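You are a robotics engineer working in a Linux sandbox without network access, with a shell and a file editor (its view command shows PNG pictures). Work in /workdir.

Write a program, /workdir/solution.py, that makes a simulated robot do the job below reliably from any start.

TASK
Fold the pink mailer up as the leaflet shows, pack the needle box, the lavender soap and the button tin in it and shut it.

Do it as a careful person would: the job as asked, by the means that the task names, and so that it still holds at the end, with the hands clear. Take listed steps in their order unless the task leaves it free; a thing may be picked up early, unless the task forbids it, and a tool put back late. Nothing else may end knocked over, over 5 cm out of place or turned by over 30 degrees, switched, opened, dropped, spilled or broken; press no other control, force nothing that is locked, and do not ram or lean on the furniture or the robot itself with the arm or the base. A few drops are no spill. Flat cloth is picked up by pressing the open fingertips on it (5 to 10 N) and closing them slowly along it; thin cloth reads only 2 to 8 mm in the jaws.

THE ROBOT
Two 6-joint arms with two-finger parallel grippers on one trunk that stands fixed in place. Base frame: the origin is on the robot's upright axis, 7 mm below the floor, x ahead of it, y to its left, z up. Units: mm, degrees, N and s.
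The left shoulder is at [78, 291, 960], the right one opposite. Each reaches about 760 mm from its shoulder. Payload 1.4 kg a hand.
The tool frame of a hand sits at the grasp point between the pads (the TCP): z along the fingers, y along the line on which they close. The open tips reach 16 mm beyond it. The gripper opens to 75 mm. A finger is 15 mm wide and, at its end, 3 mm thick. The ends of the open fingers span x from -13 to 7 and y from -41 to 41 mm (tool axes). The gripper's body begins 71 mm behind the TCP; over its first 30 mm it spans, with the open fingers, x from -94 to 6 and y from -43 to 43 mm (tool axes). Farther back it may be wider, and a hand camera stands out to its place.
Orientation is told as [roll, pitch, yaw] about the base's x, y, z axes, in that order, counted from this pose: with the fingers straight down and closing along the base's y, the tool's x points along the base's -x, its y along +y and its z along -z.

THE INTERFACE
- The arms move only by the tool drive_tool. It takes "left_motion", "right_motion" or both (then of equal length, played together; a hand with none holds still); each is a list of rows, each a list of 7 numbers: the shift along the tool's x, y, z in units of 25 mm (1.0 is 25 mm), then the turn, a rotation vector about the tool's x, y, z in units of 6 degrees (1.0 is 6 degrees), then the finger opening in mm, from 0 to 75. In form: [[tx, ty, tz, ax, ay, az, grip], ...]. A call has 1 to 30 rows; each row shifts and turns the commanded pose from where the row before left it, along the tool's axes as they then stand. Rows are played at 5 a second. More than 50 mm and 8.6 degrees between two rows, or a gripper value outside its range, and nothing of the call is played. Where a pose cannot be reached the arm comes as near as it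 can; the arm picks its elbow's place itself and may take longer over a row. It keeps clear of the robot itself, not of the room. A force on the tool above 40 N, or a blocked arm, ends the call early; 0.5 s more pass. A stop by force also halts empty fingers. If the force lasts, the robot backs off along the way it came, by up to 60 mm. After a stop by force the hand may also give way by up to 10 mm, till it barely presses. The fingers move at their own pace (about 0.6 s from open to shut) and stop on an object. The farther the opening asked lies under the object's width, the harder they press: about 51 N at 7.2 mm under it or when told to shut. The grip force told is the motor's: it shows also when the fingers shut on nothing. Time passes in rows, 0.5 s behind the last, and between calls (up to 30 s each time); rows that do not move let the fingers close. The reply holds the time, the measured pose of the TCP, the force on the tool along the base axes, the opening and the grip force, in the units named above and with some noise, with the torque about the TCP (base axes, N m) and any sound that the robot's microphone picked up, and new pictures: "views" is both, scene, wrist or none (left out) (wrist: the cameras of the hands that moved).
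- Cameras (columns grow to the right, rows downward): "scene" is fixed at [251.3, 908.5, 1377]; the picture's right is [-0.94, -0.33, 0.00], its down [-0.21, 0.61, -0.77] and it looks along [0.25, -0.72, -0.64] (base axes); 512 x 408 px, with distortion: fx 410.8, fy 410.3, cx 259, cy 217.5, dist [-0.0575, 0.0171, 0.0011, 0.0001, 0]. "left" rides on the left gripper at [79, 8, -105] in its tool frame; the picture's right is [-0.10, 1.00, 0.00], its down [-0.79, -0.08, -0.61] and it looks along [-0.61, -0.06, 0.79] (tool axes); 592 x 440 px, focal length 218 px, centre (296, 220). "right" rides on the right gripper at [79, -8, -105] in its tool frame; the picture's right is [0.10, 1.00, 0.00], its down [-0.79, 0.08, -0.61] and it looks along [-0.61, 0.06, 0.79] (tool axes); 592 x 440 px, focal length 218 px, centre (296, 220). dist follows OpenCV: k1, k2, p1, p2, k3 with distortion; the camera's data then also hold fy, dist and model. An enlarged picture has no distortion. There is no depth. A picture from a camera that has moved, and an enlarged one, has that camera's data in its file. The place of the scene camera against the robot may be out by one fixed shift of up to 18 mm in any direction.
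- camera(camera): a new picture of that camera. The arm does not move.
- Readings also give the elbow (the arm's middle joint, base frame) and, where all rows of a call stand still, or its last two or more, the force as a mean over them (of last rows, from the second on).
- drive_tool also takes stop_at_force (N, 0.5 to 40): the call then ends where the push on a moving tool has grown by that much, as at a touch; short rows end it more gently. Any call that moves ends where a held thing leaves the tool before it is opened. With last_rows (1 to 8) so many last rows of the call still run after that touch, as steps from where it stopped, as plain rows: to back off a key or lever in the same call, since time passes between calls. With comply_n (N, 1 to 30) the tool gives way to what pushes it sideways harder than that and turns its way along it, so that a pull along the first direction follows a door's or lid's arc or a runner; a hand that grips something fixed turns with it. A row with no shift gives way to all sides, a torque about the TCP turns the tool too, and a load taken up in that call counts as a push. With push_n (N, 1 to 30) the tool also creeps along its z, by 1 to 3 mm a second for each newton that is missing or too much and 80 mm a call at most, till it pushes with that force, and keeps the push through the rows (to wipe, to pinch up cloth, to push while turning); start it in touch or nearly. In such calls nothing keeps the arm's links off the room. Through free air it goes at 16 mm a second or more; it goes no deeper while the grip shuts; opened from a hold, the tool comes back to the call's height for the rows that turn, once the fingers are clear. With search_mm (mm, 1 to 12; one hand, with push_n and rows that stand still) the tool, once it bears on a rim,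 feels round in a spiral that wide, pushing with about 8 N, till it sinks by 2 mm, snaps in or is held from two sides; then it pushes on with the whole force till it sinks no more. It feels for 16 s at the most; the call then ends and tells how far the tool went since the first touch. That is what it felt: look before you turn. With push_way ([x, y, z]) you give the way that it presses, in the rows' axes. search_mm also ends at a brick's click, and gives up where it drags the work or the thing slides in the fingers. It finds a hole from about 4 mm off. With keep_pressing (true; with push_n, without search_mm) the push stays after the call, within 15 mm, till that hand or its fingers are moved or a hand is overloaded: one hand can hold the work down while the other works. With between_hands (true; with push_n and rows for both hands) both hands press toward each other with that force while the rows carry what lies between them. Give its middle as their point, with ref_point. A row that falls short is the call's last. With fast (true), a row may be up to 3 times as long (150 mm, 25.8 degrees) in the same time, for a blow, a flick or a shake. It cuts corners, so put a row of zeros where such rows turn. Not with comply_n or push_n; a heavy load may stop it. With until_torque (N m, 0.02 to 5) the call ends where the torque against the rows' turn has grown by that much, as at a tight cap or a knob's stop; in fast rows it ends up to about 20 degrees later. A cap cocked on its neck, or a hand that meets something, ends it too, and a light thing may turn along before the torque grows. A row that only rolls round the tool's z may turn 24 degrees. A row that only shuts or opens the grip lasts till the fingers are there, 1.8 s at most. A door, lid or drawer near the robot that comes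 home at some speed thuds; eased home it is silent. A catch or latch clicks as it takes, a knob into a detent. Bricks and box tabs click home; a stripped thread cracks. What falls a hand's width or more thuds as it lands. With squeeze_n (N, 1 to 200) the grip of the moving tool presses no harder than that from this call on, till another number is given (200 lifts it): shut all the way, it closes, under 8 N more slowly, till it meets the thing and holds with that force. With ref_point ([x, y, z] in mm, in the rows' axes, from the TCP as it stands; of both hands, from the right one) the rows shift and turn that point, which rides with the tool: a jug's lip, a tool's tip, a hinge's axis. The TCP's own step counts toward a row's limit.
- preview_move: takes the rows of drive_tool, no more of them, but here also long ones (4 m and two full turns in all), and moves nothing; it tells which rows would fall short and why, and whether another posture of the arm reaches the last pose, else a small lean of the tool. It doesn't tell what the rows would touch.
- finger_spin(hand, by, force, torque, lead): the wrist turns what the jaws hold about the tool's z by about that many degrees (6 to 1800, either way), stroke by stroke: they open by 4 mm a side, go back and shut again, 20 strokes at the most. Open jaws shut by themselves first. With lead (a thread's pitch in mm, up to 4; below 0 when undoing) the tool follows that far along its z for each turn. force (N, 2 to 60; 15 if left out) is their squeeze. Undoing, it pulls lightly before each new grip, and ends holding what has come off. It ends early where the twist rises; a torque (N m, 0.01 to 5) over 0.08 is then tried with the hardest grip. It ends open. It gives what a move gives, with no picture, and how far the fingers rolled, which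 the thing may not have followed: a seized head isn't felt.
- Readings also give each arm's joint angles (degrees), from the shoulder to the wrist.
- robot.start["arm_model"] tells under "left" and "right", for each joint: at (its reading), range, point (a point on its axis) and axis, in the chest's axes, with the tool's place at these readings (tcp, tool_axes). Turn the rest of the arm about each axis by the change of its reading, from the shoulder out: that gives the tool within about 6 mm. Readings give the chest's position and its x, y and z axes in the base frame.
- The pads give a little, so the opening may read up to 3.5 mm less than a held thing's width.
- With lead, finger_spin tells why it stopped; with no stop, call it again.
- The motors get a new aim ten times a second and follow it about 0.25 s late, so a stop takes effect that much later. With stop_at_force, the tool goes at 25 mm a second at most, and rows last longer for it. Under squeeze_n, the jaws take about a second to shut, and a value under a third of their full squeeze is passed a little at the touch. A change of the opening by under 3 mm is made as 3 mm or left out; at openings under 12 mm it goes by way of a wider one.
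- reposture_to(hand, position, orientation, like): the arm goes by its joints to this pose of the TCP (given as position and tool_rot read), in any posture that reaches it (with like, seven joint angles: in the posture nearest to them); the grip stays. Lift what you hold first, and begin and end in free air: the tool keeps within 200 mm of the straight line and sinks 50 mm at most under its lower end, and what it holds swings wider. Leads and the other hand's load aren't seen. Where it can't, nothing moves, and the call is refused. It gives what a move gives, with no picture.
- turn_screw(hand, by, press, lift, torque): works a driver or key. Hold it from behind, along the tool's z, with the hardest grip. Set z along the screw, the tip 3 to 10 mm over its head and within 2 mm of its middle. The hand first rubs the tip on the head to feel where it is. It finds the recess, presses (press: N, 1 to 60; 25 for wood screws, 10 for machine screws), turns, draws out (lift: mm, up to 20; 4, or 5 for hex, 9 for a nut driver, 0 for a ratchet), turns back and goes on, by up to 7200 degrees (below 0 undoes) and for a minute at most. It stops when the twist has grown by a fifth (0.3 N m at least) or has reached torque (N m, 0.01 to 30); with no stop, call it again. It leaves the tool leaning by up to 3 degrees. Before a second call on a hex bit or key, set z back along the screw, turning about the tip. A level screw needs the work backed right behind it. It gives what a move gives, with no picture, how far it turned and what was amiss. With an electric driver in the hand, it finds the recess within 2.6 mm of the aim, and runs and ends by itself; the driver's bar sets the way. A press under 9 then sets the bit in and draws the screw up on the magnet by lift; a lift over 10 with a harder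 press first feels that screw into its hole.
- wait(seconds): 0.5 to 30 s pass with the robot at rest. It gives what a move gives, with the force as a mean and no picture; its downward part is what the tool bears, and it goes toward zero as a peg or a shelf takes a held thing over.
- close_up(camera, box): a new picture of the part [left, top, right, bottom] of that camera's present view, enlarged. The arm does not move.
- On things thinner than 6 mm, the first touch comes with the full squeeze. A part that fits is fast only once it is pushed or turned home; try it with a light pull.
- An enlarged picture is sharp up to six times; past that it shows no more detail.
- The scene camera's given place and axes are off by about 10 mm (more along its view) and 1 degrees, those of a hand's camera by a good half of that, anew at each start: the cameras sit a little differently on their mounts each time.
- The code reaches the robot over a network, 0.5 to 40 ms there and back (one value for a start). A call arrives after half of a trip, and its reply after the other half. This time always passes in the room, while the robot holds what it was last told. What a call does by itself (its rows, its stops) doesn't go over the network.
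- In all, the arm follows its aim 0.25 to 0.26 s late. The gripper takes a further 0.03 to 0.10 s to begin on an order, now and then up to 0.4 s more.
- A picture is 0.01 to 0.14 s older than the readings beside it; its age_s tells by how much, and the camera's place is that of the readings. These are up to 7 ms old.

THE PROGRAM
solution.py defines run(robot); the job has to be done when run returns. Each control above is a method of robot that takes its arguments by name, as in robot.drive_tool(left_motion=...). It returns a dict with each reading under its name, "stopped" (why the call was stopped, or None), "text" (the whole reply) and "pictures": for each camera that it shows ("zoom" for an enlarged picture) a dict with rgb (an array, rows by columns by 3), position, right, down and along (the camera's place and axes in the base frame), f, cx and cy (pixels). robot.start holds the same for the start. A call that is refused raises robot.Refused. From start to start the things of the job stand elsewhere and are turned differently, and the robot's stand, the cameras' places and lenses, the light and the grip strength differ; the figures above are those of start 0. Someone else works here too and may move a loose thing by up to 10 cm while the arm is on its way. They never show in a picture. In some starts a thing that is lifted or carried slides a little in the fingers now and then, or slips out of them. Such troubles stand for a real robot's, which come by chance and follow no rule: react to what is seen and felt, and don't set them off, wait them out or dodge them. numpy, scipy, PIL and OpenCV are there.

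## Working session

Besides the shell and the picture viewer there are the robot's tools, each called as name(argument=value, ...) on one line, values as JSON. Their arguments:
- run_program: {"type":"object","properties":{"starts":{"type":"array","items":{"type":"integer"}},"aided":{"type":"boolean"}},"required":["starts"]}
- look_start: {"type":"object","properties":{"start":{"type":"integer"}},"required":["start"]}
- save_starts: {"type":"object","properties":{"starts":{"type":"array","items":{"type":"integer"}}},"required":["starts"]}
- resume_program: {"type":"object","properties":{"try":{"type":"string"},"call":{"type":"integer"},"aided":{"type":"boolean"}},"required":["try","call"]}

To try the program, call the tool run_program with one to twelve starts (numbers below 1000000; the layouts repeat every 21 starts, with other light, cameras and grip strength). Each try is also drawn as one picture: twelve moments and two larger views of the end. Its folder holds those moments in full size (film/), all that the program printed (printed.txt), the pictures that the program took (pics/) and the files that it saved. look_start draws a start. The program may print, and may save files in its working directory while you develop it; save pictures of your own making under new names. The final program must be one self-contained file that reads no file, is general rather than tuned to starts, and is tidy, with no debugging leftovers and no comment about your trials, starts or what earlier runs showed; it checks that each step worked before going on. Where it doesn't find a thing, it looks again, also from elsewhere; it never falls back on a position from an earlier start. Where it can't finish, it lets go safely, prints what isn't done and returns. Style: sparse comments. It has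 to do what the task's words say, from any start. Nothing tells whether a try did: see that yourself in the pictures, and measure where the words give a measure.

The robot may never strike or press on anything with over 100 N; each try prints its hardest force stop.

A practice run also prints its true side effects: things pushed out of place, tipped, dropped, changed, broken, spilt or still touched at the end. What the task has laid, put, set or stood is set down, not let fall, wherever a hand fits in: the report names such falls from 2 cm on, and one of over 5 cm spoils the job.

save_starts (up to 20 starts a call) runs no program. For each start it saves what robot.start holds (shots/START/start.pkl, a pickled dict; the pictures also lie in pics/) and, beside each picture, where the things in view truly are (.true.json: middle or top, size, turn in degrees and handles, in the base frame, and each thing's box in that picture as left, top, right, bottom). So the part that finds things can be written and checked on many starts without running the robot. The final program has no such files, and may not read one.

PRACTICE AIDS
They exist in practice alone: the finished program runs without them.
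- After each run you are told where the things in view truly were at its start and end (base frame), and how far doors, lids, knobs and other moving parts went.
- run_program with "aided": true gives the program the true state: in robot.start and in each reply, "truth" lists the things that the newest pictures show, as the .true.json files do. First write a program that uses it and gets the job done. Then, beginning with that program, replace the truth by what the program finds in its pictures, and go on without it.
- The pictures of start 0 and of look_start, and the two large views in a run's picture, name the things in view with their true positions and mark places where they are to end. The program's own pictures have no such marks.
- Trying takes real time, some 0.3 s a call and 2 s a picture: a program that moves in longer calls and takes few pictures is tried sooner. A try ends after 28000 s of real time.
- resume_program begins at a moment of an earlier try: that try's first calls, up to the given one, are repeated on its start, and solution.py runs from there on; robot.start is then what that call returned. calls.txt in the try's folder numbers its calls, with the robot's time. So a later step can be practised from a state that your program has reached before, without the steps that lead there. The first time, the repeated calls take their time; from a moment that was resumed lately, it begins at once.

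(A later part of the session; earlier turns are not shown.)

run_program(starts=[1], aided=true)

```text
start 1: the program ran to its end; ended at 158 s after 51 calls; force stops 0; side effects: none; picture: runs/004_start1/film.png
truly, at the start (base frame, mm): pink mailer middle [431.0, 182.0, 750.0], turned -70.0 degrees; needle box middle [375.0, -245.0, 764.0], turned 26.0 degrees; pink mailer inside top [435.0, 183.0, 751.0], turned -70.0 degrees; lavender soap middle [340.0, -157.0, 765.0], turned 17.0 degrees; button tin middle [411.0, -333.0, 765.0], turned 22.0 degrees; pink mailer front wall middle [344.0, 150.0, 750.0], turned to 0.0 degrees (shut 90.0, open 0.0); pink mailer right front ear middle [386.0, 37.0, 750.0], turned to -0.0 degrees (shut 90.0, open 0.0); narrow cream board middle [375.0, -245.0, 752.0], turned 22.0 degrees; pink mailer left front ear middle [304.0, 263.0, 750.0], turned to -0.0 degrees (shut 90.0, open 0.0); pink mailer right outer wall middle [477.0, 55.0, 750.0], turned to -0.0 degrees (shut 90.0, open 0.0); pink mailer right wall top middle [491.0, 17.0, 750.0], turned to 0.0 degrees (shut 90.0, open 0.0); pink mailer right inner wall middle [504.0, -20.0, 750.0], turned to 0.0 degrees (shut 90.0, open 0.0); pink mailer left outer wall middle [385.0, 309.0, 750.0], turned to -0.0 degrees (shut 90.0, open 0.0); pink mailer back wall middle [519.0, 213.0, 750.0], turned to -0.0 degrees (shut 90.0, open 0.0); pink mailer right back ear middle [558.0, 100.0, 750.0], turned to 0.0 degrees (shut 90.0, open 0.0); pink mailer left wall top middle [372.0, 346.0, 750.0], turned to 0.0 degrees (shut 90.0, open 0.0)
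truly, at the end (base frame, mm): pink mailer middle [431.0, 182.0, 750.0], turned -70.0 degrees; needle box middle [375.0, -245.0, 764.0], turned 26.0 degrees; pink mailer inside top [435.0, 183.0, 751.0], turned -70.0 degrees; lavender soap middle [340.0, -157.0, 765.0], turned 17.0 degrees; button tin middle [411.0, -333.0, 765.0], turned 22.0 degrees; pink mailer left outer wall middle [385.0, 309.0, 750.0], turned to -0.0 degrees (shut 90.0, open 0.0); pink mailer left wall top middle [372.0, 346.0, 750.0], turned to 0.0 degrees (shut 90.0, open 0.0); pink mailer left front ear middle [304.0, 263.0, 750.0], turned to -0.0 degrees (shut 90.0, open 0.0); pink mailer left inner wall middle [358.0, 383.0, 750.0], turned to 0.0 degrees (shut 90.0, open 0.0); pink mailer left back ear middle [476.0, 326.0, 750.0], turned to 0.0 degrees (shut 90.0, open 0.0); pink mailer front wall middle [344.0, 150.0, 750.0], turned to 0.0 degrees (shut 90.0, open 0.0); pink mailer back wall middle [519.0, 213.0, 750.0], turned to -0.0 degrees (shut 90.0, open 0.0); pink mailer left lid wing middle [565.0, 352.0, 750.0], turned to 0.0 degrees (shut 90.0, open 0.0); pink mailer lid middle [604.0, 244.0, 750.0], turned to -0.0 degrees (shut 90.0, open 0.0); pink mailer right front ear middle [386.0, 37.0, 750.0], turned to -0.0 degrees (shut 90.0, open 0.0); pink mailer right outer wall middle [477.0, 55.0, 750.0], turned to -0.0 degrees (shut 90.0, open 0.0)
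truly, parts that move: pink mailer front wall turns from 90 (shut) to 0 (open) degrees: 0 at the start, 0 to 0 on the way, 0 at the end; pink mailer right front ear turns from 90 (shut) to 0 (open) degrees: -0 at the start, -0 to -0 on the way, -0 at the end; pink mailer left front ear turns from 90 (shut) to 0 (open) degrees: -0 at the start, -0 to -0 on the way, -0 at the end; pink mailer right outer wall turns from 90 (shut) to 0 (open) degrees: -0 at the start, -0 to -0 on the way, -0 at the end; pink mailer right wall top turns from 90 (shut) to 0 (open) degrees: 0 at the start, 0 to 0 on the way, 0 at the end; pink mailer right inner wall turns from 90 (shut) to 0 (open) degrees: 0 at the start, 0 to 0 on the way, 0 at the end; pink mailer left outer wall turns from 90 (shut) to 0 (open) degrees: -0 at the start, -0 to -0 on the way, -0 at the end; pink mailer back wall turns from 90 (shut) to 0 (open) degrees: -0 at the start, -0 to -0 on the way, -0 at the end
4] F [-3.9 -1.   1.2] w 75.0 
32 [  9.1  42.6  71.8  71.7 -11.2  81.3] l p [465.5 370.6 853.4] err [ -1.4  -5.  -10.5] [-0.8  1.8  0.5] F [ 5.   0.  -1.4] w 75.0 
33 [ 13.6  33.3 104.8  70.4 -41.4  10.7] l p [311.7 254.8 875.8] err [-3.9 -0.1 -3.7] [ 0.3  1.5 -1.4] F [ 3.7  1.3 -2.1] w 75.0 
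34 [ 11.5  62.9  52.   75.8 -32.4 -16.6] l p [495.9 288.6 843.9] err [2.  1.8 8.9] [-0.9 -1.5 -0.2] F [-7.7 -2.6 -0.3] w 75.0 
35 [-30.2  49.4  55.   81.   42.8  40.3] l p [491.7 200.3 945. ] err [ -0.8  -2.6 -11.1] [-0.5  1.1  0.4] F [ 6.3 -5.7  1.2] w 75.0 
36 [ -0.1  50.6  52.2  71.2 -35.6 -86.4] l p [551.6 165.8 950.1] err [-0.7 -0.6  1.6] [ 1.  -0.3 -1.1] F [1.4 0.1 1.5] w 75.0 
37 [-11.   52.7  59.5  65.2  -6.8  99.5] l p [557.6 228.1 854.5] err [ 4.1  0.4 15. ] [-0.8 -1.2  1.1] F [-0.6  0.3  1.3] w 75.0 
38 [-30.2  59.1  47.1  77.8   7.1 -49.9] l p [447.8  59.6 851.9] err [ 2.6 -1.3  8. ] [-1.5 -0.6 -0.6] F [-5.8  3.9  0.1] w 75.0 
39 [-20.4  44.9  77.2  60.5  16.6  39.7] l p [459.7 225.  832.5] err [ -2.4  -4.6 -11. ] [-0.5  1.8  0.4] F [ 5.6 -3.9 -0.8] w 75.0 
40 [-21.1  28.3  99.6  25.   31.2  86.2] l p [535.6 248.2 905.6] err [ 1.2 -1.3 -9.8] [-0.6  1.4  0.3] F [ 5.2 -2.9 -1.1] w 75.0 
41 [-20.   26.7 107.   34.2  18.6  81.2] l p [469.1 250.  851. ] err [ 4.6 -3.1 -4.5] [ 0.8  0.4 -0.9] F [ 4.5 -2.7 -2.1] w 75.0 
42 [-40.7  42.6  91.3  75.1  42.6  62.3] l p [392.6 199.8 891. ] err [ 0.5 -1.1  2.1] [-1.4  0.6 -0.1] F [-2.2  3.6  1.2] w 75.0 
44 [ -4.   26.2 104.3  27.8 -19.6 -90.4] l p [494.8 171.2 872.3] err [  0.8  -1.2 -10.4] [ 1.1  1.3 -0.8] F [ 4.7 -0.1 -0.6] w 75.0 
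45 [-31.8  24.9 109.1  31.5  21.1  78.5] l p [448.8 177.1 855.2] err [ 0.9 -0.7 -8.2] [-0.5  1.2  0.5] F [ 4.2 -2.  -1.7] w 75.0 
46 [ -2.2  16.5 109.7  45.1  16.2  67.5] l p [413.5 372.8 890.8] err [ 5.4  0.5 -3.5] [ 0.6  0.5 -0.9] F [ 4.1 -0.7 -0.4] w 75.0 
47 [ 26.9  36.7  71.2  72.4 -18.   76. ] l p [435.  479.6 914. ] err [-2.   0.2  6. ] [ 1.1 -0.3  0.6] F [-7.  -2.7 -1.3] w 75.0 
48 [  3.3  41.9  60.9  77.7 -11.4  62.3] l p [485.2 325.9 923.4] err [ 0.3 -3.9  7.1] [-0.5 -0.8 -1. ] F [-7.6 -0.1 -1.7] w 75.0 
49 [-14.4  43.6  65.7  79.4   8.2  95.2] l p [490.7 258.2 907.9] err [ 5.2 -1.7 11.6] [-1.2 -1.9  1.1] F [-1.6  0.4  0.9] w 75.0 
50 [-12.4  35.5  63.7  79.    4.3  60.3] l p [471.6 259.5 944.9] err [ -0.   -1.4 -12.5] [ 1.   2.3 -1.1] F [ 2.2 -1.1 -0.6] w 75.0 
51 [ 1.3 37.8 84.3 75.  -8.6 13.3] l p [372.  292.5 875. ] err [2.  0.5 2.6] [ 0.5 -0.2 -1.4] F [ 2.5 -0.2  1.1] w 75.0
```

```bash
cd /workdir; ls runs/004_start1; python3 - <<'E'
exec(open('/tmp/l.py').read())
np.set_printoptions(precision=2)
D=pickle.load(open('/workdir/runs/004_start1/cal.pkl','rb'))
for i in range(1,22):
    q,r=D[i];m=ik('left',np.array(r['left_position']),from_rpy(r['left_tool_rot']))[0]
    print((q-D[i-1][0]).round().astype(int),(m-q), r['t'])
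import glob,json
from PIL import Image
C=V(431,182,751.3);M=rot('z',-70)
k=3
U,W=np.meshgrid(np.arange(-270*k,270*k)/k,np.arange(320*k,-145*k,-1)/k)
P=C+np.stack([U,W,0*U],-1)@M.T
out=np.zeros(U.shape+(3,),np.uint8);best=np.full(U.shape,1e9)
for f in sorted(glob.glob('/workdir/runs/004_start1/pics/*zoom.png'))[:8]:
    p=json.load(open(f[:-3]+'json'));im=np.array(Image.open(f).convert('RGB'))
    uv=proj(p,P).astype(np.float32)-0.5;d=np.abs(uv/[im.shape[1],im.shape[0]]-.5).max(-1)
    w=cv2.remap(im,uv[...,0],uv[...,1],cv2.INTER_LINEAR);s=d<best;out[s]=w[s];best[s]=d[s]
Image.fromarray(out).save('/workdir/v/rect.png')
E
```

```text
cal.pkl
calls.txt
film
film.png
pics
printed.txt
solution.py
[-6  4 -2 27 -4 -7] [ 0.32 -1.39  0.79 -0.49  1.    0.56] 9.8
[  4 -24  16  -7  40  79] [-0.42  1.21 -1.07  1.06 -0.9  -0.7 ] 13.6
[  -9   27  -21  -10  -31 -125] [ 0.47 -1.01  0.61  0.39  0.79  0.68] 18.7
[  1 -26  44 -31  10 168] [-0.02  1.37 -0.94  0.99 -0.57 -0.87] 25.3
[ -11   36  -58   45   33 -107] [ 0.32 -1.66  1.27 -0.83 -1.09  1.1 ] 29.0
[  7   8   3   5   5 104] [-0.33 -1.21 -0.68 -0.48 -1.18 -0.7 ] 32.8
[  13  -43   38  -20  -43 -100] [-0.56  1.1  -0.74  0.61  0.85  0.62] 38.0
[-11  -4  -3  -3 -22 -63] [0.29 1.1  0.53 0.88 0.85 0.73] 40.5
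[  2  40 -44  30  33  54] [-0.32 -0.81  0.29 -0.12 -0.75 -0.69] 44.3
[ -3 -33  49 -42 -16  37] [ 0.43  0.95 -0.54  0.84  0.75 -0.65] 46.6
[ 20 -16  -2  19  -3  -4] [-0.56  1.15  0.51 -0.49  0.79  0.48] 49.0
[  3  46 -31 -12 -23 -70] [-0.42 -1.16  0.79  0.69  1.21  0.84] 52.7
[-12 -32  35  -9  40 112] [ 0.39  1.57 -1.15  0.86 -0.95 -0.67] 57.9
[  4  20 -41  47  -1  59] [-0.39 -0.64 -0.03 -0.08  0.41 -0.71] 61.7
[-33  11  13 -34  40 -31] [-0.09 -1.34  0.05  0.19 -1.18  0.94] 64.1
[ 13 -17   2  12  -8  19] [-0.16  0.85 -0.1  -1.09  0.68 -0.2 ] 66.5
[  9  28 -35  11 -11 -21] [-0.21 -0.63 -0.15  0.2   0.72  0.81] 68.8
[ -18   -7   12    2   -6 -104] [ 0.35  1.58 -0.36 -0.5   0.46  1.36] 72.6
[ 4 -6  8  7 19 87] [-0.38  1.37 -0.43 -0.32 -1.11 -0.41] 76.3
[  24   11  -10    3  -76 -137] [-0.41 -0.79 -0.45  0.63  1.03  0.83] 82.9
[ 15 -12   6  -9  28 172] [-0.39  1.98 -0.75  0.46 -0.61 -0.84] 88.6
```

View /workdir/v/rect.png

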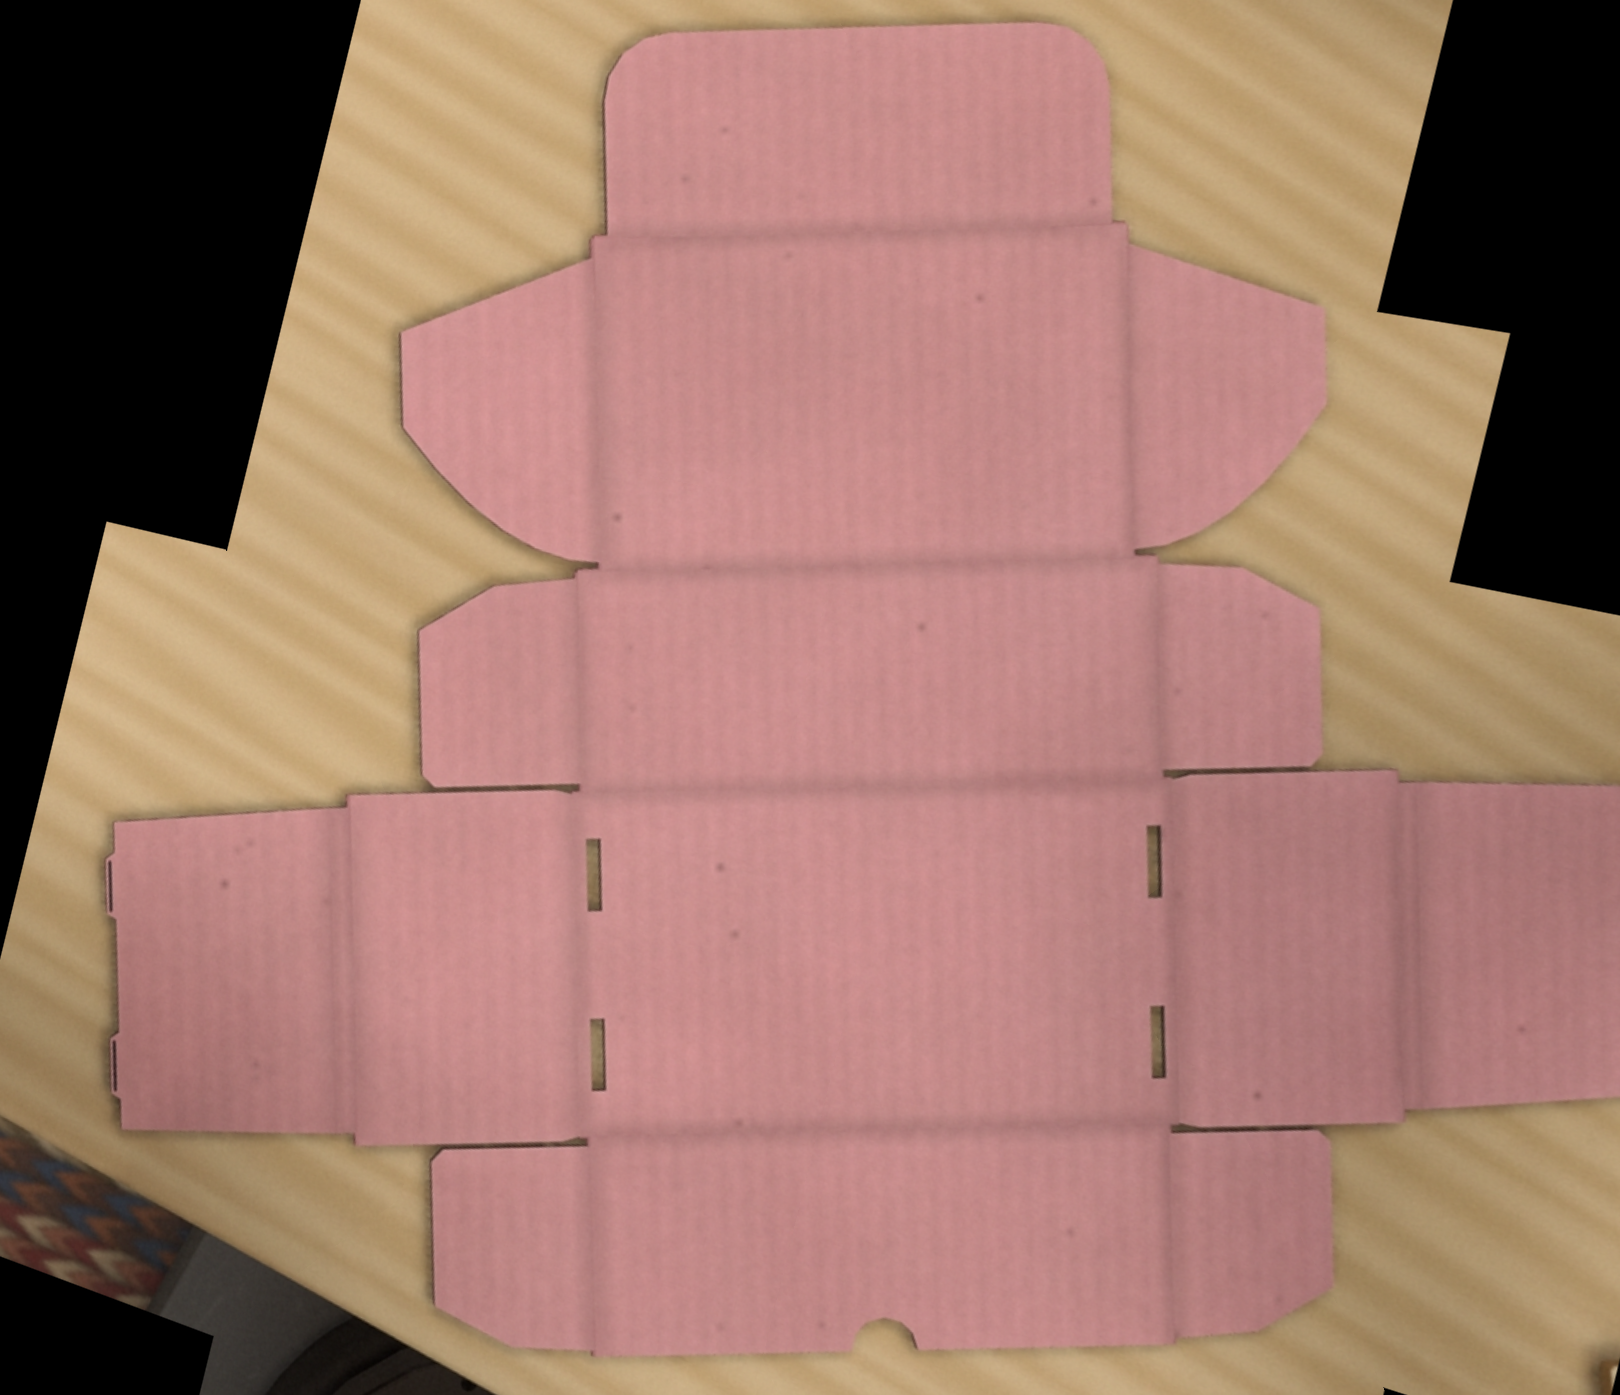

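```bash
cd /workdir; python3 - <<'E'
import numpy as np,cv2
from scipy.optimize import least_squares
np.set_printoptions(precision=1,suppress=True,linewidth=200)
pairs=np.array([[356,1145,1404,1122],[347,796,1397,770],[592,1356,1176,1344],[591,237,1127,221],[575,571,1157,556],[434,1304,1333,1286],[511,1347,1258,1331],[431,1162,1330,1141],[442,1149,1319,1131],[419,631,1320,608],[495,586,1243,567],[422,774,1322,754],[435,787,1311,765],[401,333,1324,307],[403,428,1326,404],[591,259,1128,243],[587,839,1161,825],[591,1090,1165,1078]],float)
def H(h,p):
    p=(np.array(p,float)-[876,960])/[3,-3];q=np.c_[p,np.ones(len(p))]@(np.eye(3)+np.r_[h,0].reshape(3,3)).T;return q[:,:2]/q[:,2:]
def res(h):
    a,b=H(h,pairs[:,:2]),H(h,pairs[:,2:]);w=np.ones(len(a));w[[3,13,14,15]]=0.01
    return np.r_[w*(a[:,0]+b[:,0]),a[:,1]-b[:,1],a[2,1]+129.5,a[3,1]-240.8,a[0,1]+a[1,1],a[16,1]+a[17,1],300*(h[0]-h[4])]
s=least_squares(res,np.zeros(8),x_scale=[1,1,100,1,1,100,.01,.01]);print(s.fun,s.x*100)
im=cv2.imread('v/rect.png').astype(float)
m=((im[...,0]/im[...,1].clip(1)>0.88)&(im[...,2]>im[...,1]*1.2)&(im[...,2]>120)).astype(np.uint8)
cs,_=cv2.findContours(m,cv2.RETR_LIST,cv2.CHAIN_APPROX_NONE)
for c in sorted(cs,key=cv2.contourArea)[::-1][:4]:
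    print([tuple(p) for p in H(s.x,cv2.approxPolyDP(c,2,True)[:,0]).round(1).tolist()])
E
```

```text
[-0.4 -0.8  0.  -0.  -0.8 -0.1  0.3 -0.   0.2  0.2  0.7 -0.2  0.4 -0.  -0.  -0.   0.7 -0.2  0.  -0.2 -0.  -0.3  0.   0.3 -0.2 -0.4  0.4 -0.   0.1  0.7 -0.2 -0.2  0.2 -0.3 -0.1  0.3  0.  -0.  -0.2
  0.2 -0. ] [ -0.9   2.1  29.6  -2.3  -0.9 -63.    0.   -0. ]
[(245.7, 50.9), (174.0, 54.0), (172.4, 57.9), (105.4, 58.3), (99.8, 56.8), (96.5, 57.5), (96.9, 60.1), (144.2, 60.0), (148.3, 64.1), (148.3, 111.9), (123.3, 126.1), (97.0, 127.7), (95.1, 130.7), (88.9, 130.9), (88.2, 132.6), (98.8, 134.3), (109.1, 138.0), (116.7, 142.4), (129.8, 152.6), (141.6, 165.1), (152.0, 179.4), (152.0, 210.3), (91.0, 232.5), (88.4, 234.2), (87.9, 240.1), (83.0, 241.9), (83.2, 283.5), (81.8, 292.8), (77.6, 299.8), (69.5, 305.7), (58.4, 307.7), (-64.0, 307.3), (-69.6, 306.1), (-75.3, 302.7), (-82.2, 293.6), (-83.6, 286.3), (-83.6, 242.0), (-88.9, 240.1), (-89.4, 234.5), (-91.4, 232.9), (-152.6, 211.1), (-152.6, 179.6), (-142.3, 165.7), (-131.6, 154.2), (-119.2, 143.9), (-108.0, 137.7), (-98.8, 134.4), (-88.9, 132.9), (-89.3, 131.2), (-95.6, 131.0), (-98.3, 127.8), (-123.9, 126.1), (-148.8, 112.2), (-148.8, 64.5), (-144.5, 60.1), (-97.1, 59.9), (-96.8, 57.9), (-99.8, 57.0), (-108.7, 58.5), (-173.5, 58.1), (-174.3, 54.5), (-251.3, 51.0), (-251.9, 41.1), (-254.6, 39.1), (-254.6, 21.2), (-251.7, 18.5), (-251.5, -18.7), (-254.5, -21.0), (-254.5, -37.6), (-251.3, -41.0), (-250.8, -50.6), (-174.9, -53.6), (-173.6, -55.3), (-173.6, -57.3), (-171.7, -58.0), (-105.6, -58.4), (-100.9, -56.9), (-96.9, -57.3), (-97.0, -60.0), (-144.4, -59.9), (-148.5, -63.8), (-148.5, -110.5), (-147.5, -112.2), (-123.2, -125.6), (-98.1, -127.1), (-94.8, -129.5), (-11.4, -129.2), (-7.6, -121.7), (-5.2, -119.8), (-0.9, -118.5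), (5.7, -120.0), (9.9, -124.4), (12.1, -129.4), (95.5, -129.1), (97.5, -126.9), (123.2, -125.4), (145.8, -113.0), (148.1, -110.8), (148.2, -63.7), (144.6, -60.0), (96.6, -59.9), (96.0, -57.6), (98.7, -56.7), (109.2, -58.2), (170.6, -57.9), (172.6, -57.3), (174.0, -53.4), (243.5, -51.0)]
[(91.0, -17.6), (94.9, -18.0), (94.4, -41.7), (90.1, -41.0), (89.9, -19.9)]
[(90.9, 41.8), (95.2, 41.4), (95.0, 18.3), (92.7, 17.7), (90.7, 18.1), (90.1, 19.4)]
[(-93.8, 41.9), (-90.2, 41.2), (-90.0, 18.3), (-91.0, 17.7), (-94.3, 17.8), (-95.0, 18.8), (-95.2, 40.3)]
```

```bash
cd /workdir; python3 mont.py v/a.png 3 1 $(ls runs/004_start1/pics/*left.png | sed -n '2p;4p;8p;12p;20p;30p')
```

```text
(no output)
```

View /workdir/v/a.png

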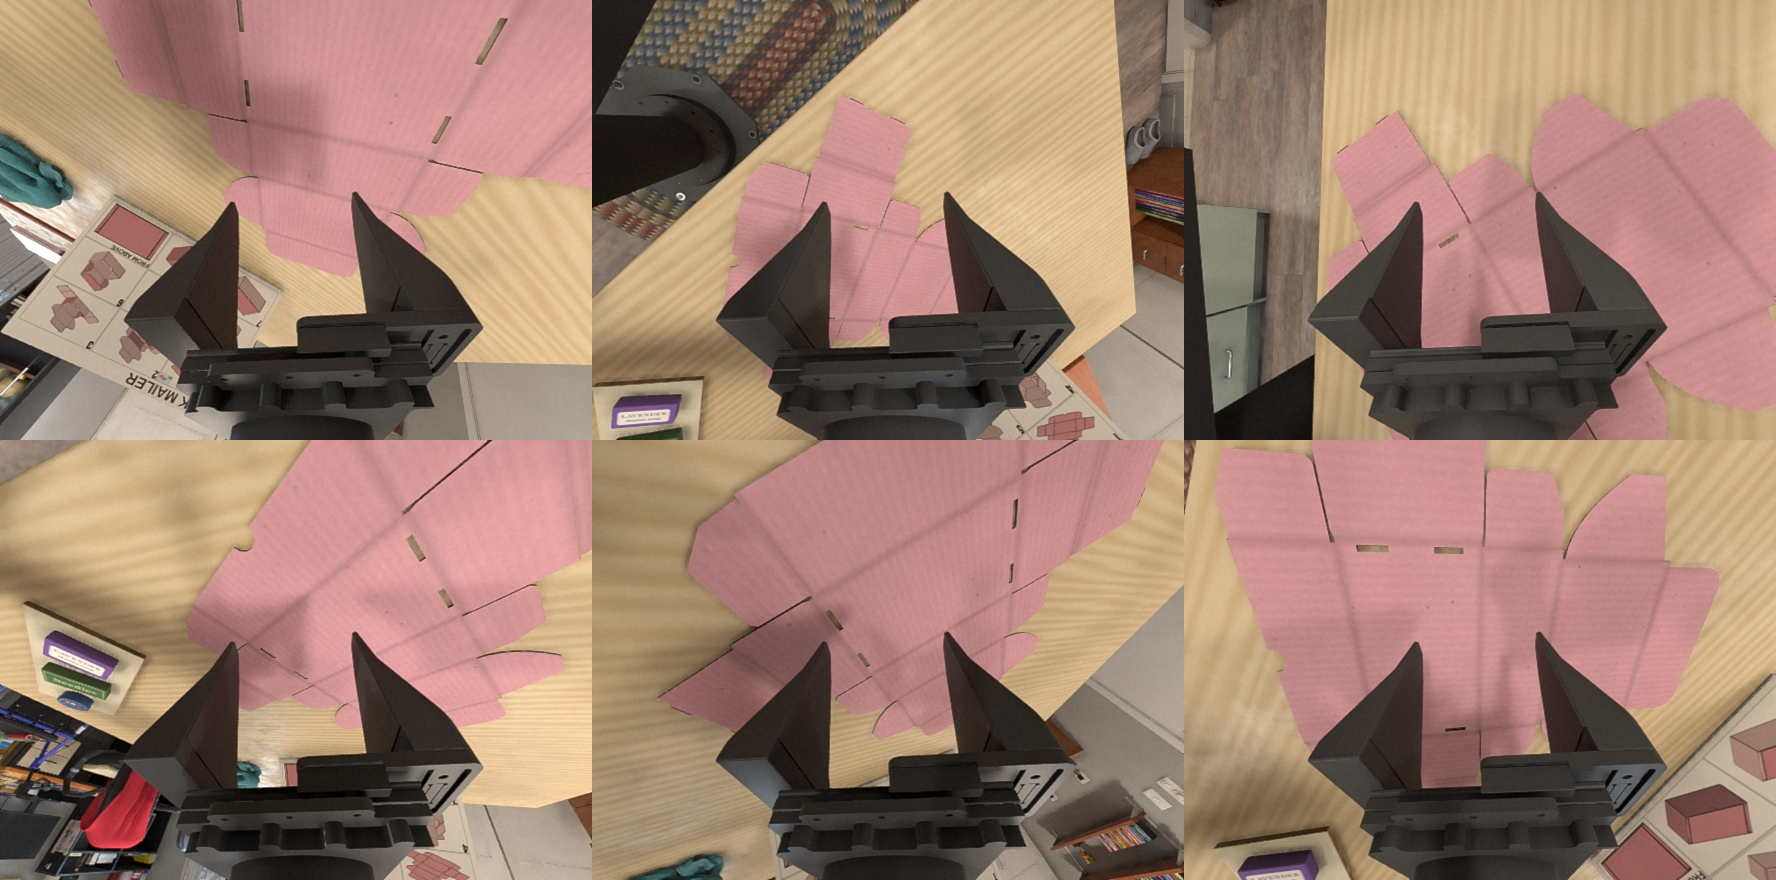

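```bash
cd /workdir; cat > exp/fit0.py <<'E'
from scipy.optimize import least_squares
from scipy import ndimage as ndi
HALF=[(0,-118.5),(5.5,-120),(9.7,-124),(11.3,-129.3),(95.5,-129.3),(97,-127.2),(123.3,-125.6),(148.4,-111.6),(148.4,-64),(144.5,-60),(144.5,-58),(173,-58),(173,-54),(251,-50.8),(251,-41),(254.3,-39),(254.3,-21),(251,-19),(251,19),(254.3,21),(254.3,39),(251,41),(251,50.8),(173,54),(173,58),(144.5,58),(144.5,60),(148.4,64),(148.4,111.8),(123.3,125.9),(97,127.6),(95.4,131),(88.5,131),(88.5,132.7),(98.8,134.3),(109,138),(118,143.2),(130.5,153.3),(142,165.4),(152.3,179.5),(152.3,210.7),(88.7,233.6),(88.7,240.8),(83.3,240.8),(83.3,285),(82,293),(76.5,301.3),(69.5,305.9),(61,307.5)]
OUT=np.array(HALF+[(-u,v) for u,v in HALF[::-1]])
def sdf():
    m=np.zeros((3200,3200),np.uint8);cv2.fillPoly(m,[np.round((OUT+[400,300])*4*16).astype(np.int32)],1,shift=4)
    return (ndi.distance_transform_edt(1-m)-ndi.distance_transform_edt(m))/4
SDF=sdf()
def edges(rgb):
    f=cv2.GaussianBlur(rgb.astype(np.float32),(0,0),.8)+4
    s=(f[...,0]+f[...,2]*1.0-2*f[...,1])/f.sum(-1)
    pink=(s>.075)&(f[...,0]>110)
    l,n=ndi.label(pink);a=np.bincount(l.ravel());a[0]=0;pink=a[l]>3000
    wood=(s<.075)&(f[...,0]>130)&(f[...,0]>f[...,2]*1.2)
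    bad=cv2.dilate((f[...,0]<100).astype(np.uint8),np.ones((5,5)))>0
    P=[]
    for ax in(0,1):
        a=(slice(None,-1),slice(None)) if ax==0 else (slice(None),slice(None,-1));b=(slice(1,None),slice(None)) if ax==0 else (slice(None),slice(1,None))
        e=((pink[a]&wood[b])|(pink[b]&wood[a]))&~bad[a];y,x=np.nonzero(e);t=(.075-s[a][e])/(s[b][e]-s[a][e])
        P.append(np.c_[x+t*ax,y+t*(1-ax)]+.5)
    return np.vstack(P)
def camR(p): return np.array([p['right'],p['down'],p['along']]).T
def fitcam(p,C,M):
    e=edges(p['rgb']);d=np.c_[(e-[p['cx'],p['cy']])/p['f'],np.ones(len(e))]
    R0=M.T@camR(p);p0=M.T@(p['position']-C)
    def res(x):
        w=d@(Rot.from_rotvec(np.radians(x[3:])).as_matrix()@R0).T;o=p0+x[:3];t=-o[2]/np.minimum(w[:,2],-.05);q=o+w*t[:,None]
        return ndi.map_coordinates(SDF,[(q[:,1]+300)*4,(q[:,0]+400)*4],order=1,mode='nearest')*p['f']/t
    x=np.zeros(6)
    for sc in(10,3,1,.5): s=least_squares(res,x,loss='cauchy',f_scale=sc,diff_step=None);x=s.x
    return C+M@(p0+x[:3]),M@Rot.from_rotvec(np.radians(x[3:])).as_matrix()@R0,np.median(abs(s.fun)),np.sqrt(np.diag(np.linalg.inv(s.jac.T@s.jac)))
E
cat exp/lib0.py exp/kin0.py exp/fit0.py > /tmp/l.py; python3 - <<'E'
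exec(open('/tmp/l.py').read())
np.set_printoptions(precision=2)
D=pickle.load(open('/workdir/runs/004_start1/cal.pkl','rb'))
C=V(431.3,181.8,751.2);M=rot('z',-70.1);O=[]
for q,r in D:
    p=r['pictures']['left'];c,R,e,sd=fitcam(p,C,M)
    P=np.array(r['left_position']);Q=from_rpy(r['left_tool_rot']);dR=R@camR(p).T
    tip=c+dR@(P-p['position'])
    if len(O)<16:print(c-p['position'],tip-P,rv(dR),Q.T@rv(dR),round(e,2),sd.max().round(1))
    O.append((ik('left',P,Q)[0],q,c,R,Q.T@(p['position']-P),Q.T@camR(p),e,sd))
pickle.dump(O,open('/tmp/O.pkl','wb'))
E
```

```text
[-2.62  1.53 -1.83] [-1.45  1.68 -0.5 ] [ 1.91 -0.57 -1.62] [-1.15 -0.82  2.15] 0.36 0.5
[-2.7   2.86 -1.1 ] [ 0.15  3.84 -0.13] [ 1.11 -1.12 -2.12] [-0.96 -1.45  1.99] 0.35 0.4
[3.33 3.72 4.3 ] [1.74 2.3  3.67] [ 0.41  0.46 -2.08] [-0.41 -0.03  2.13] 0.34 0.6
[-2.95 -2.38 -4.26] [-0.5   1.35 -1.66] [ 2.44 -0.28 -1.87] [-0.61 -2.27  2.  ] 0.33 0.1
[4.13 0.58 1.53] [1.62 1.32 0.37] [ 0.78 -0.06 -1.68] [0.09 0.29 1.83] 0.4 0.1
[0.6  4.89 3.38] [2.17 2.99 4.28] [ 1.31  0.08 -2.11] [-0.83 -1.11  2.06] 0.34 0.4
[ 7.27 -2.57  3.04] [ 5.72 -2.18  3.36] [-0.2   0.84 -2.02] [-0.71 -0.03  2.08] 0.36 0.2
[-2.35  4.52 -0.6 ] [-1.06  3.82  0.35] [ 1.39 -0.46 -2.21] [-1.11 -0.73  2.29] 0.31 0.1
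[ 45.33 -51.81  48.28] [ 28.86 -28.82  49.44] [11.16  8.14 -2.73] [-11.75  -7.69  -1.07] 2.15 3.6
[-0.01  2.07  0.94] [2.37 1.34 1.95] [ 0.85 -0.43 -2.33] [-0.89 -1.19  2.03] 0.42 0.2
[ 2.08  6.19 -0.84] [ 2.04  5.8  -0.63] [ 1.27 -0.92 -1.5 ] [-1.17 -0.21  1.82] 0.35 0.2
[-1.32  5.3  -0.4 ] [-1.24  4.05  0.03] [ 1.33 -0.59 -1.89] [-0.94 -0.22  2.18] 0.31 0.2
[-82.39 129.34 -22.98] [-57.68  89.02  -3.92] [-16.11 -13.47  -7.61] [12.5  14.98 10.88] 20.13 1.6
[3.69 4.35 2.  ] [2.06 3.56 1.13] [ 0.81  0.04 -1.56] [-0.29  0.25  1.72] 0.28 0.1
[ 5.69 -2.47  2.38] [ 3.13 -0.93  2.42] [-0.04 -0.03 -2.27] [-0.17  0.34  2.24] 0.33 0.2
[ 5.53 -4.92  4.27] [ 3.62 -2.44  3.71] [ 1.55  0.79 -1.9 ] [-0.41  0.59  2.47] 0.41 0.2
```

```bash
cd /workdir; python3 - <<'E'
exec(open('/tmp/l.py').read())
np.set_printoptions(precision=2)
O=[o for o in pickle.load(open('/tmp/O.pkl','rb')) if o[6]<.6];print(len(O))
def grav(q):
    p,R,F=fk('left',q,True)
    ms=[(1,1.2,(F[1][0]+F[2][0])/2),(2,.9,(F[2][0]+F[3][0])/2),(3,.45,F[4][0]),(4,.4,F[4][0]+R[:,2]*10),(5,.6,F[4][0]+R[:,2]*80)]
    return np.array([sum(np.cross(c-F[j][0],[0,0,-9.81*m])@F[j][1] for k,m,c in ms if k>=j)/1000 for j in range(6)])
G=[grav(o[0]) for o in O]
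def res(x,use,raw=False):
    out=[]
    for (q,qc,c,R,t,Rc,e,sd),g in zip(O,G):
        dq=x[:6]+use[0]*x[12:18]*np.tanh((qc-q)/.3)+use[1]*x[18:24]*g+use[2]*x[24:30]*np.tanh(g/.05)+use[4]*x[36:42]*(q-[0,40,80,60,0,0])/60
        p,Q=fk('left',q+dq);B=Rot.from_rotvec(np.radians(x[33:36])*use[3]).as_matrix();p=B@(p-BASE['left'])+BASE['left']+x[30:33]*use[3];Q=B@Q
        c1=p+Q@(t+x[6:9]);R1=Q@Rot.from_rotvec(np.radians(x[9:12])).as_matrix()@Rc
        tip=c+R@R1.T@(p-c1)
        out.append(np.r_[tip-p,rv(R@R1.T)*3])
    return np.array(out) if raw else np.r_[np.ravel(out),x*.1]
for use in([0,0,0,0,0],[1,0,0,0,0],[0,1,0,0,0],[0,0,1,0,0],[0,0,0,1,0],[0,0,0,0,1],[1,1,1,0,0],[1,1,1,1,1]):
    s=least_squares(res,np.zeros(42),args=(use,),max_nfev=6);print(use,res(s.x,use,True).std(0));print(s.x.reshape(-1,6)[np.r_[1,1,use]>0])
E
```

```text
37
[0, 0, 0, 0, 0] [1.4  1.29 0.83 0.73 0.82 0.64]
[[-0.35  0.19 -0.56  0.54  1.14  1.81]
 [ 0.87  0.99  1.34  0.09 -0.68 -0.02]]
[1, 0, 0, 0, 0] [1.28 0.93 0.72 0.69 0.79 0.4 ]
[[-0.32  0.29 -0.65  0.54  1.13  1.72]
 [ 1.25  1.11  1.08  0.08 -0.69  0.05]
 [-0.2  -0.09 -0.02 -0.08 -0.04 -0.11]]
[0, 1, 0, 0, 0] [1.11 1.19 0.8  0.71 0.67 0.66]
[[-0.35  0.45 -0.11  0.83  1.12  2.28]
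 [ 1.   -0.13  1.99  0.03 -0.71 -0.52]
 [ 0.   -0.02 -0.16  0.87 -0.19  0.  ]]
[0, 0, 1, 0, 0] [1.08 1.21 0.79 0.75 0.68 0.62]
[[-0.35  0.08 -0.38  0.8   1.11  1.89]
 [ 0.83  0.79  2.18  0.05 -0.65 -0.1 ]
 [ 0.    0.08 -0.38  0.28  0.03  0.  ]]
[0, 0, 0, 1, 0] [0.91 1.22 0.92 0.6  0.82 0.66]
[[-0.1  -0.13  0.4   0.23  1.12  2.26]
 [ 1.37  0.33 -0.14  0.03 -0.74 -0.35]
 [ 3.01 -1.91 -1.42 -0.04 -0.24 -0.1 ]]
[0, 0, 0, 0, 1] [0.98 1.14 0.67 0.65 0.84 0.61]
[[-0.42  0.42 -0.98  0.86  1.14  1.92]
 [ 1.11  0.68  1.52  0.03 -0.77 -0.15]
 [-0.27  0.27  0.52 -0.3   0.08 -0.06]]
[1, 1, 1, 0, 0] [0.95 0.8  0.66 0.67 0.7  0.43]
[[-0.33  0.16 -0.11  0.81  1.09  1.82]
 [ 1.27  0.83  1.71  0.03 -0.71 -0.07]
 [-0.2  -0.07 -0.    0.   -0.06 -0.1 ]
 [-0.   -0.   -0.14  0.35 -1.02  0.  ]
 [ 0.    0.16 -0.11  0.19  0.17  0.  ]]
[1, 1, 1, 1, 1] [0.69 0.78 0.54 0.52 0.6  0.36]
[[-0.1   0.12 -0.38  0.89  1.14  2.04]
 [ 1.11  0.63  2.47  0.   -0.64 -0.19]
 [-0.18 -0.07 -0.   -0.02 -0.07 -0.1 ]
 [-0.    0.07  0.01  0.64 -0.07 -0.  ]
 [-0.    0.12 -0.38  0.1   0.17  0.  ]
 [ 0.94 -1.05 -0.4  -0.22 -0.75 -0.1 ]
 [ 0.15  0.47  0.76  0.57 -0.02 -0.02]]
```

```bash
cd /workdir; cat >> exp/kin0.py <<'E'
def jac(h,q,at=None):
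    p,R,F=fk(h,q,True)
    if at is not None:p=at
    return np.array([np.r_[np.cross(a,p-o)/1000,a] for o,a in F]).T
def grav(q):
    p,R,F=fk('left',q,True)
    ms=[(1,1.2,(F[1][0]+F[2][0])/2),(2,.9,(F[2][0]+F[3][0])/2),(3,.45,F[4][0]),(4,.4,F[4][0]+R[:,2]*10),(5,.6,F[4][0]+R[:,2]*80)]
    return np.array([sum(np.cross(c-F[j][0],[0,0,-9.81*m])@F[j][1] for k,m,c in ms if k>=j)/1000 for j in range(6)])
E
cat exp/lib0.py exp/kin0.py exp/fit0.py > /tmp/l.py; python3 - <<'E'
exec(open('/tmp/l.py').read())
np.set_printoptions(precision=2)
D=pickle.load(open('/workdir/runs/004_start1/cal.pkl','rb'))
E=[];T=[];G=[];S=[]
for i in range(1,40):
    q,r=D[i];m=ik('left',np.array(r['left_position']),from_rpy(r['left_tool_rot']))[0]
    E.append(m-q);T.append(jac('left',m).T@np.r_[r['left_contact_force'],r['left_ft_torque']]);G.append(grav(m));S.append(q-D[i-1][0])
E,T,G,S=map(np.array,(E,T,G,S))
im=np.full((600,1800,3),255,np.uint8)
for j in range(6):
    k=np.polyfit(np.radians(E[:,j]),T[:,j],1);print(j,k,(np.polyval(k,np.radians(E[:,j]))-T[:,j]).std(),T[:,j].std())
    for r in (0,1):
        cv2.line(im,(j*300+150,r*300),(j*300+150,r*300+290),0);cv2.line(im,(j*300,r*300+150),(j*300+290,r*300+150),0)
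    for e,t,g,s in zip(E[:,j],T[:,j],G[:,j],S[:,j]):
        c=(0,0,255) if s>0 else (255,0,0)
        cv2.circle(im,(int(j*300+150+e*60),int(150-t*(50 if j<3 else 150))),3,c,-1)
        cv2.circle(im,(int(j*300+150+e*60),int(450-g*(12 if j<3 else 100))),3,c,-1)
cv2.imwrite('/workdir/v/a.png',im)
E
```

```text
0 [21.96 -0.18] 0.6390802151924733 0.6517424202085739
1 [-8.42  0.12] 0.4817471789406285 0.517351199032195
2 [67.42  0.41] 1.0237586853525387 1.3676990582191626
3 [-25.31   0.07] 1.020581261054587 1.0579609406920647
4 [ 3.82 -0.03] 0.19340942914186163 0.20181086698514883
5 [1.48 0.04] 0.16303843180862393 0.16424070786295547
```

View /workdir/v/a.png

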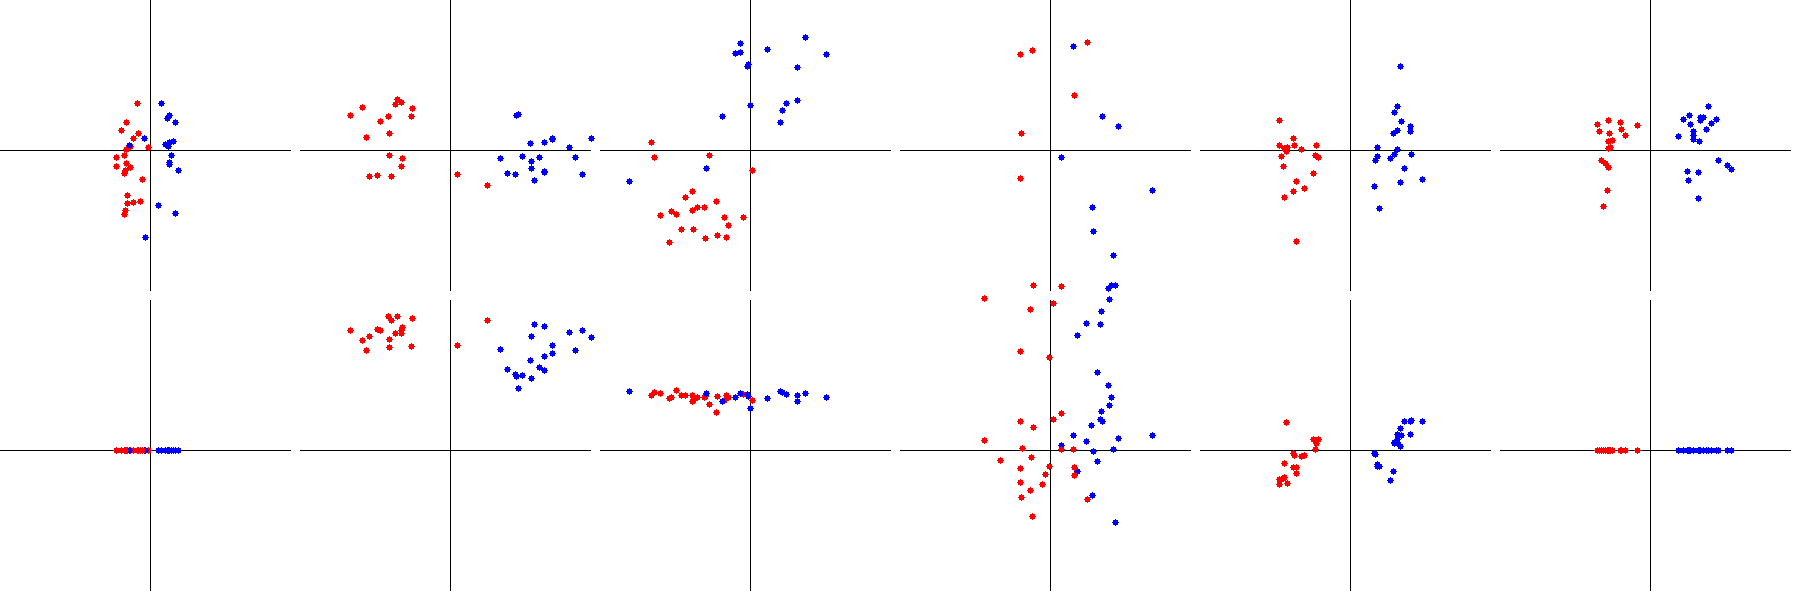

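```bash
cd /workdir; cat > exp/e3.py <<'E'
def run(robot):
    g=Rig(robot);L=[]
    def go(p,R,tag,**k):
        g.move(left=[(p,R,0)],**k);L.append((tag,g.cmd['left'],{k:v for k,v in g.r.items() if k not in('pictures','truth')}))
    P=V(400,520,860)
    go(P,DOWN,'a');q0=ik('left',P,DOWN)[0]
    for d in [*np.arange(0,4,.4),*np.arange(4,-4,-.4),*np.arange(-4,0.1,.4)]:
        go(*fk('left',q0+d*V(1,1,-1,1,1,1)),'j')
    for i in range(4): go(None,None,'s')
    for z in [*range(800,720,-4),*range(720,801,4)]:
        go(V(400,520,z),DOWN,'z')
    go(V(400,520,770),DOWN,'p')
    for i in range(3):
        g.move(left=[(None,None)]*6,push_n=5);g.show('left','push');print(g.r['text'].split('chest axes')[1][60:])
    g.move(left=[(None,None)]*3);g.show('left','still')
    go(V(400,520,830),DOWN,'p');g.show('left','up')
    go(V(400,520,700),DOWN,'p',stop_at_force=5);g.show('left','saf')
    g.move(left=[(None,None)]*3);g.show('left','still')
    go(V(400,520,830),DOWN,'p');g.show('left','up')
    pickle.dump(L,open('log.pkl','wb'))
E
cat exp/lib0.py exp/kin0.py exp/e3.py > solution.py
```

```text
(no output)
```

run_program(starts=[19], aided=true)

```text
start 19: the program ran to its end; ended at 78 s after 96 calls; force stops 0; side effects: none; picture: runs/005_start19/film.png
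truly, at the start (base frame, mm): pink mailer middle [446.0, 123.0, 751.0], turned -93.0 degrees; needle box middle [478.0, -289.0, 766.0], turned 49.0 degrees; pink mailer inside top [450.0, 123.0, 753.0], turned -93.0 degrees; lavender soap middle [411.0, -222.0, 766.0], turned 40.0 degrees; button tin middle [545.0, -357.0, 766.0], turned 45.0 degrees; pink mailer right front ear middle [349.0, 8.0, 751.0], turned to -0.0 degrees (shut 90.0, open 0.0); pink mailer front wall middle [353.0, 128.0, 751.0], turned to 0.0 degrees (shut 90.0, open 0.0); pink mailer right outer wall middle [439.0, -11.0, 751.0], turned to -0.0 degrees (shut 90.0, open 0.0); pink mailer left front ear middle [360.0, 248.0, 751.0], turned to -0.0 degrees (shut 90.0, open 0.0); pink mailer right wall top middle [438.0, -51.0, 751.0], turned to 0.0 degrees (shut 90.0, open 0.0); pink mailer right inner wall middle [436.0, -90.0, 751.0], turned to 0.0 degrees (shut 90.0, open 0.0); pink mailer left outer wall middle [452.0, 258.0, 751.0], turned to -0.0 degrees (shut 90.0, open 0.0); pink mailer right back ear middle [532.0, -1.0, 751.0], turned to 0.0 degrees (shut 90.0, open 0.0); pink mailer back wall middle [539.0, 119.0, 751.0], turned to -0.0 degrees (shut 90.0, open 0.0); pink mailer left wall top middle [454.0, 298.0, 751.0], turned to 0.0 degrees (shut 90.0, open 0.0); pink mailer left back ear middle [543.0, 239.0, 751.0], turned to 0.0 degrees (shut 90.0, open 0.0)
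truly, at the end (base frame, mm): pink mailer middle [446.0, 123.0, 751.0], turned -93.0 degrees; needle box middle [478.0, -289.0, 766.0], turned 49.0 degrees; pink mailer inside top [450.0, 123.0, 753.0], turned -93.0 degrees; lavender soap middle [411.0, -222.0, 766.0], turned 40.0 degrees; button tin middle [545.0, -357.0, 766.0], turned 45.0 degrees; pink mailer left inner wall middle [456.0, 337.0, 751.0], turned to 0.0 degrees (shut 90.0, open 0.0); pink mailer left wall top middle [454.0, 298.0, 751.0], turned to 0.0 degrees (shut 90.0, open 0.0); pink mailer left outer wall middle [452.0, 258.0, 751.0], turned to -0.0 degrees (shut 90.0, open 0.0); pink mailer left front ear middle [360.0, 248.0, 751.0], turned to -0.0 degrees (shut 90.0, open 0.0); pink mailer left back ear middle [543.0, 239.0, 751.0], turned to 0.0 degrees (shut 90.0, open 0.0); pink mailer left lid wing middle [635.0, 229.0, 751.0], turned to 0.0 degrees (shut 90.0, open 0.0); pink mailer front wall middle [353.0, 128.0, 751.0], turned to 0.0 degrees (shut 90.0, open 0.0); narrow cream board middle [478.0, -289.0, 754.0], turned 45.0 degrees; pink mailer back wall middle [539.0, 119.0, 751.0], turned to -0.0 degrees (shut 90.0, open 0.0)
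truly, parts that move: pink mailer right front ear turns from 90 (shut) to 0 (open) degrees: -0 at the start, -0 to -0 on the way, -0 at the end; pink mailer front wall turns from 90 (shut) to 0 (open) degrees: 0 at the start, 0 to 0 on the way, 0 at the end; pink mailer right outer wall turns from 90 (shut) to 0 (open) degrees: -0 at the start, -0 to -0 on the way, -0 at the end; pink mailer left front ear turns from 90 (shut) to 0 (open) degrees: -0 at the start, -0 to -0 on the way, -0 at the end; pink mailer right wall top turns from 90 (shut) to 0 (open) degrees: 0 at the start, 0 to 0 on the way, 0 at the end; pink mailer right inner wall turns from 90 (shut) to 0 (open) degrees: 0 at the start, 0 to 0 on the way, 0 at the end; pink mailer left outer wall turns from 90 (shut) to 0 (open) degrees: -0 at the start, -0 to -0 on the way, -0 at the end; pink mailer right back ear turns from 90 (shut) to 0 (open) degrees: 0 at the start, 0 to 0 on the way, 0 at the end
89 push l p [407.1 520.2 767.1] err [ 7.1  0.2 -2.9] [ 0.1 -1.3  0.1] F [-0.2 -0.5  4.5] w 0.0 

90 push l p [407.1 520.2 766.8] err [ 7.1  0.2 -3.2] [ 0.1 -1.3  0.1] F [-0.2 -1.4  6.9] w 0.0 
, 1.0]]
91 push l p [407.  520.2 766.8] err [ 7.   0.2 -3.2] [ 0.1 -1.3  0.1] F [-0.8 -1.8  6.9] w 0.0 
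, 1.0]]
92 still l p [407.  520.2 766.8] err [ 7.   0.2 -3.2] [ 0.1 -1.3  0.1] F [-0.4 -1.5  7.3] w 0.0 
93 up l p [398.7 514.9 788.3] err [ -1.3  -5.1 -41.7] [-1.1  0.9  0.1] F [ 0.4 -0.2 -1.7] w 0.0 
  STOP stopped in row 2 (left hand): the force on the tool changed by as much as was asked; the commanded pose now lies on the row's line, as far along as the tool got
94 saf l p [408.5 520.  767.6] err [0. 0. 0.] [0. 0. 0.] F [0.9 0.1 2.1] w 0.0 
95 still l p [408.5 520.  767.6] err [0. 0. 0.] [0. 0. 0.] F [0.9 0.1 2.1] w 0.0 
96 up l p [401.5 516.3 819.2] err [  1.5  -3.7 -10.8] [-0.3 -0.4  0.1] F [ 0.3 -1.1 -0.9] w 0.0
```

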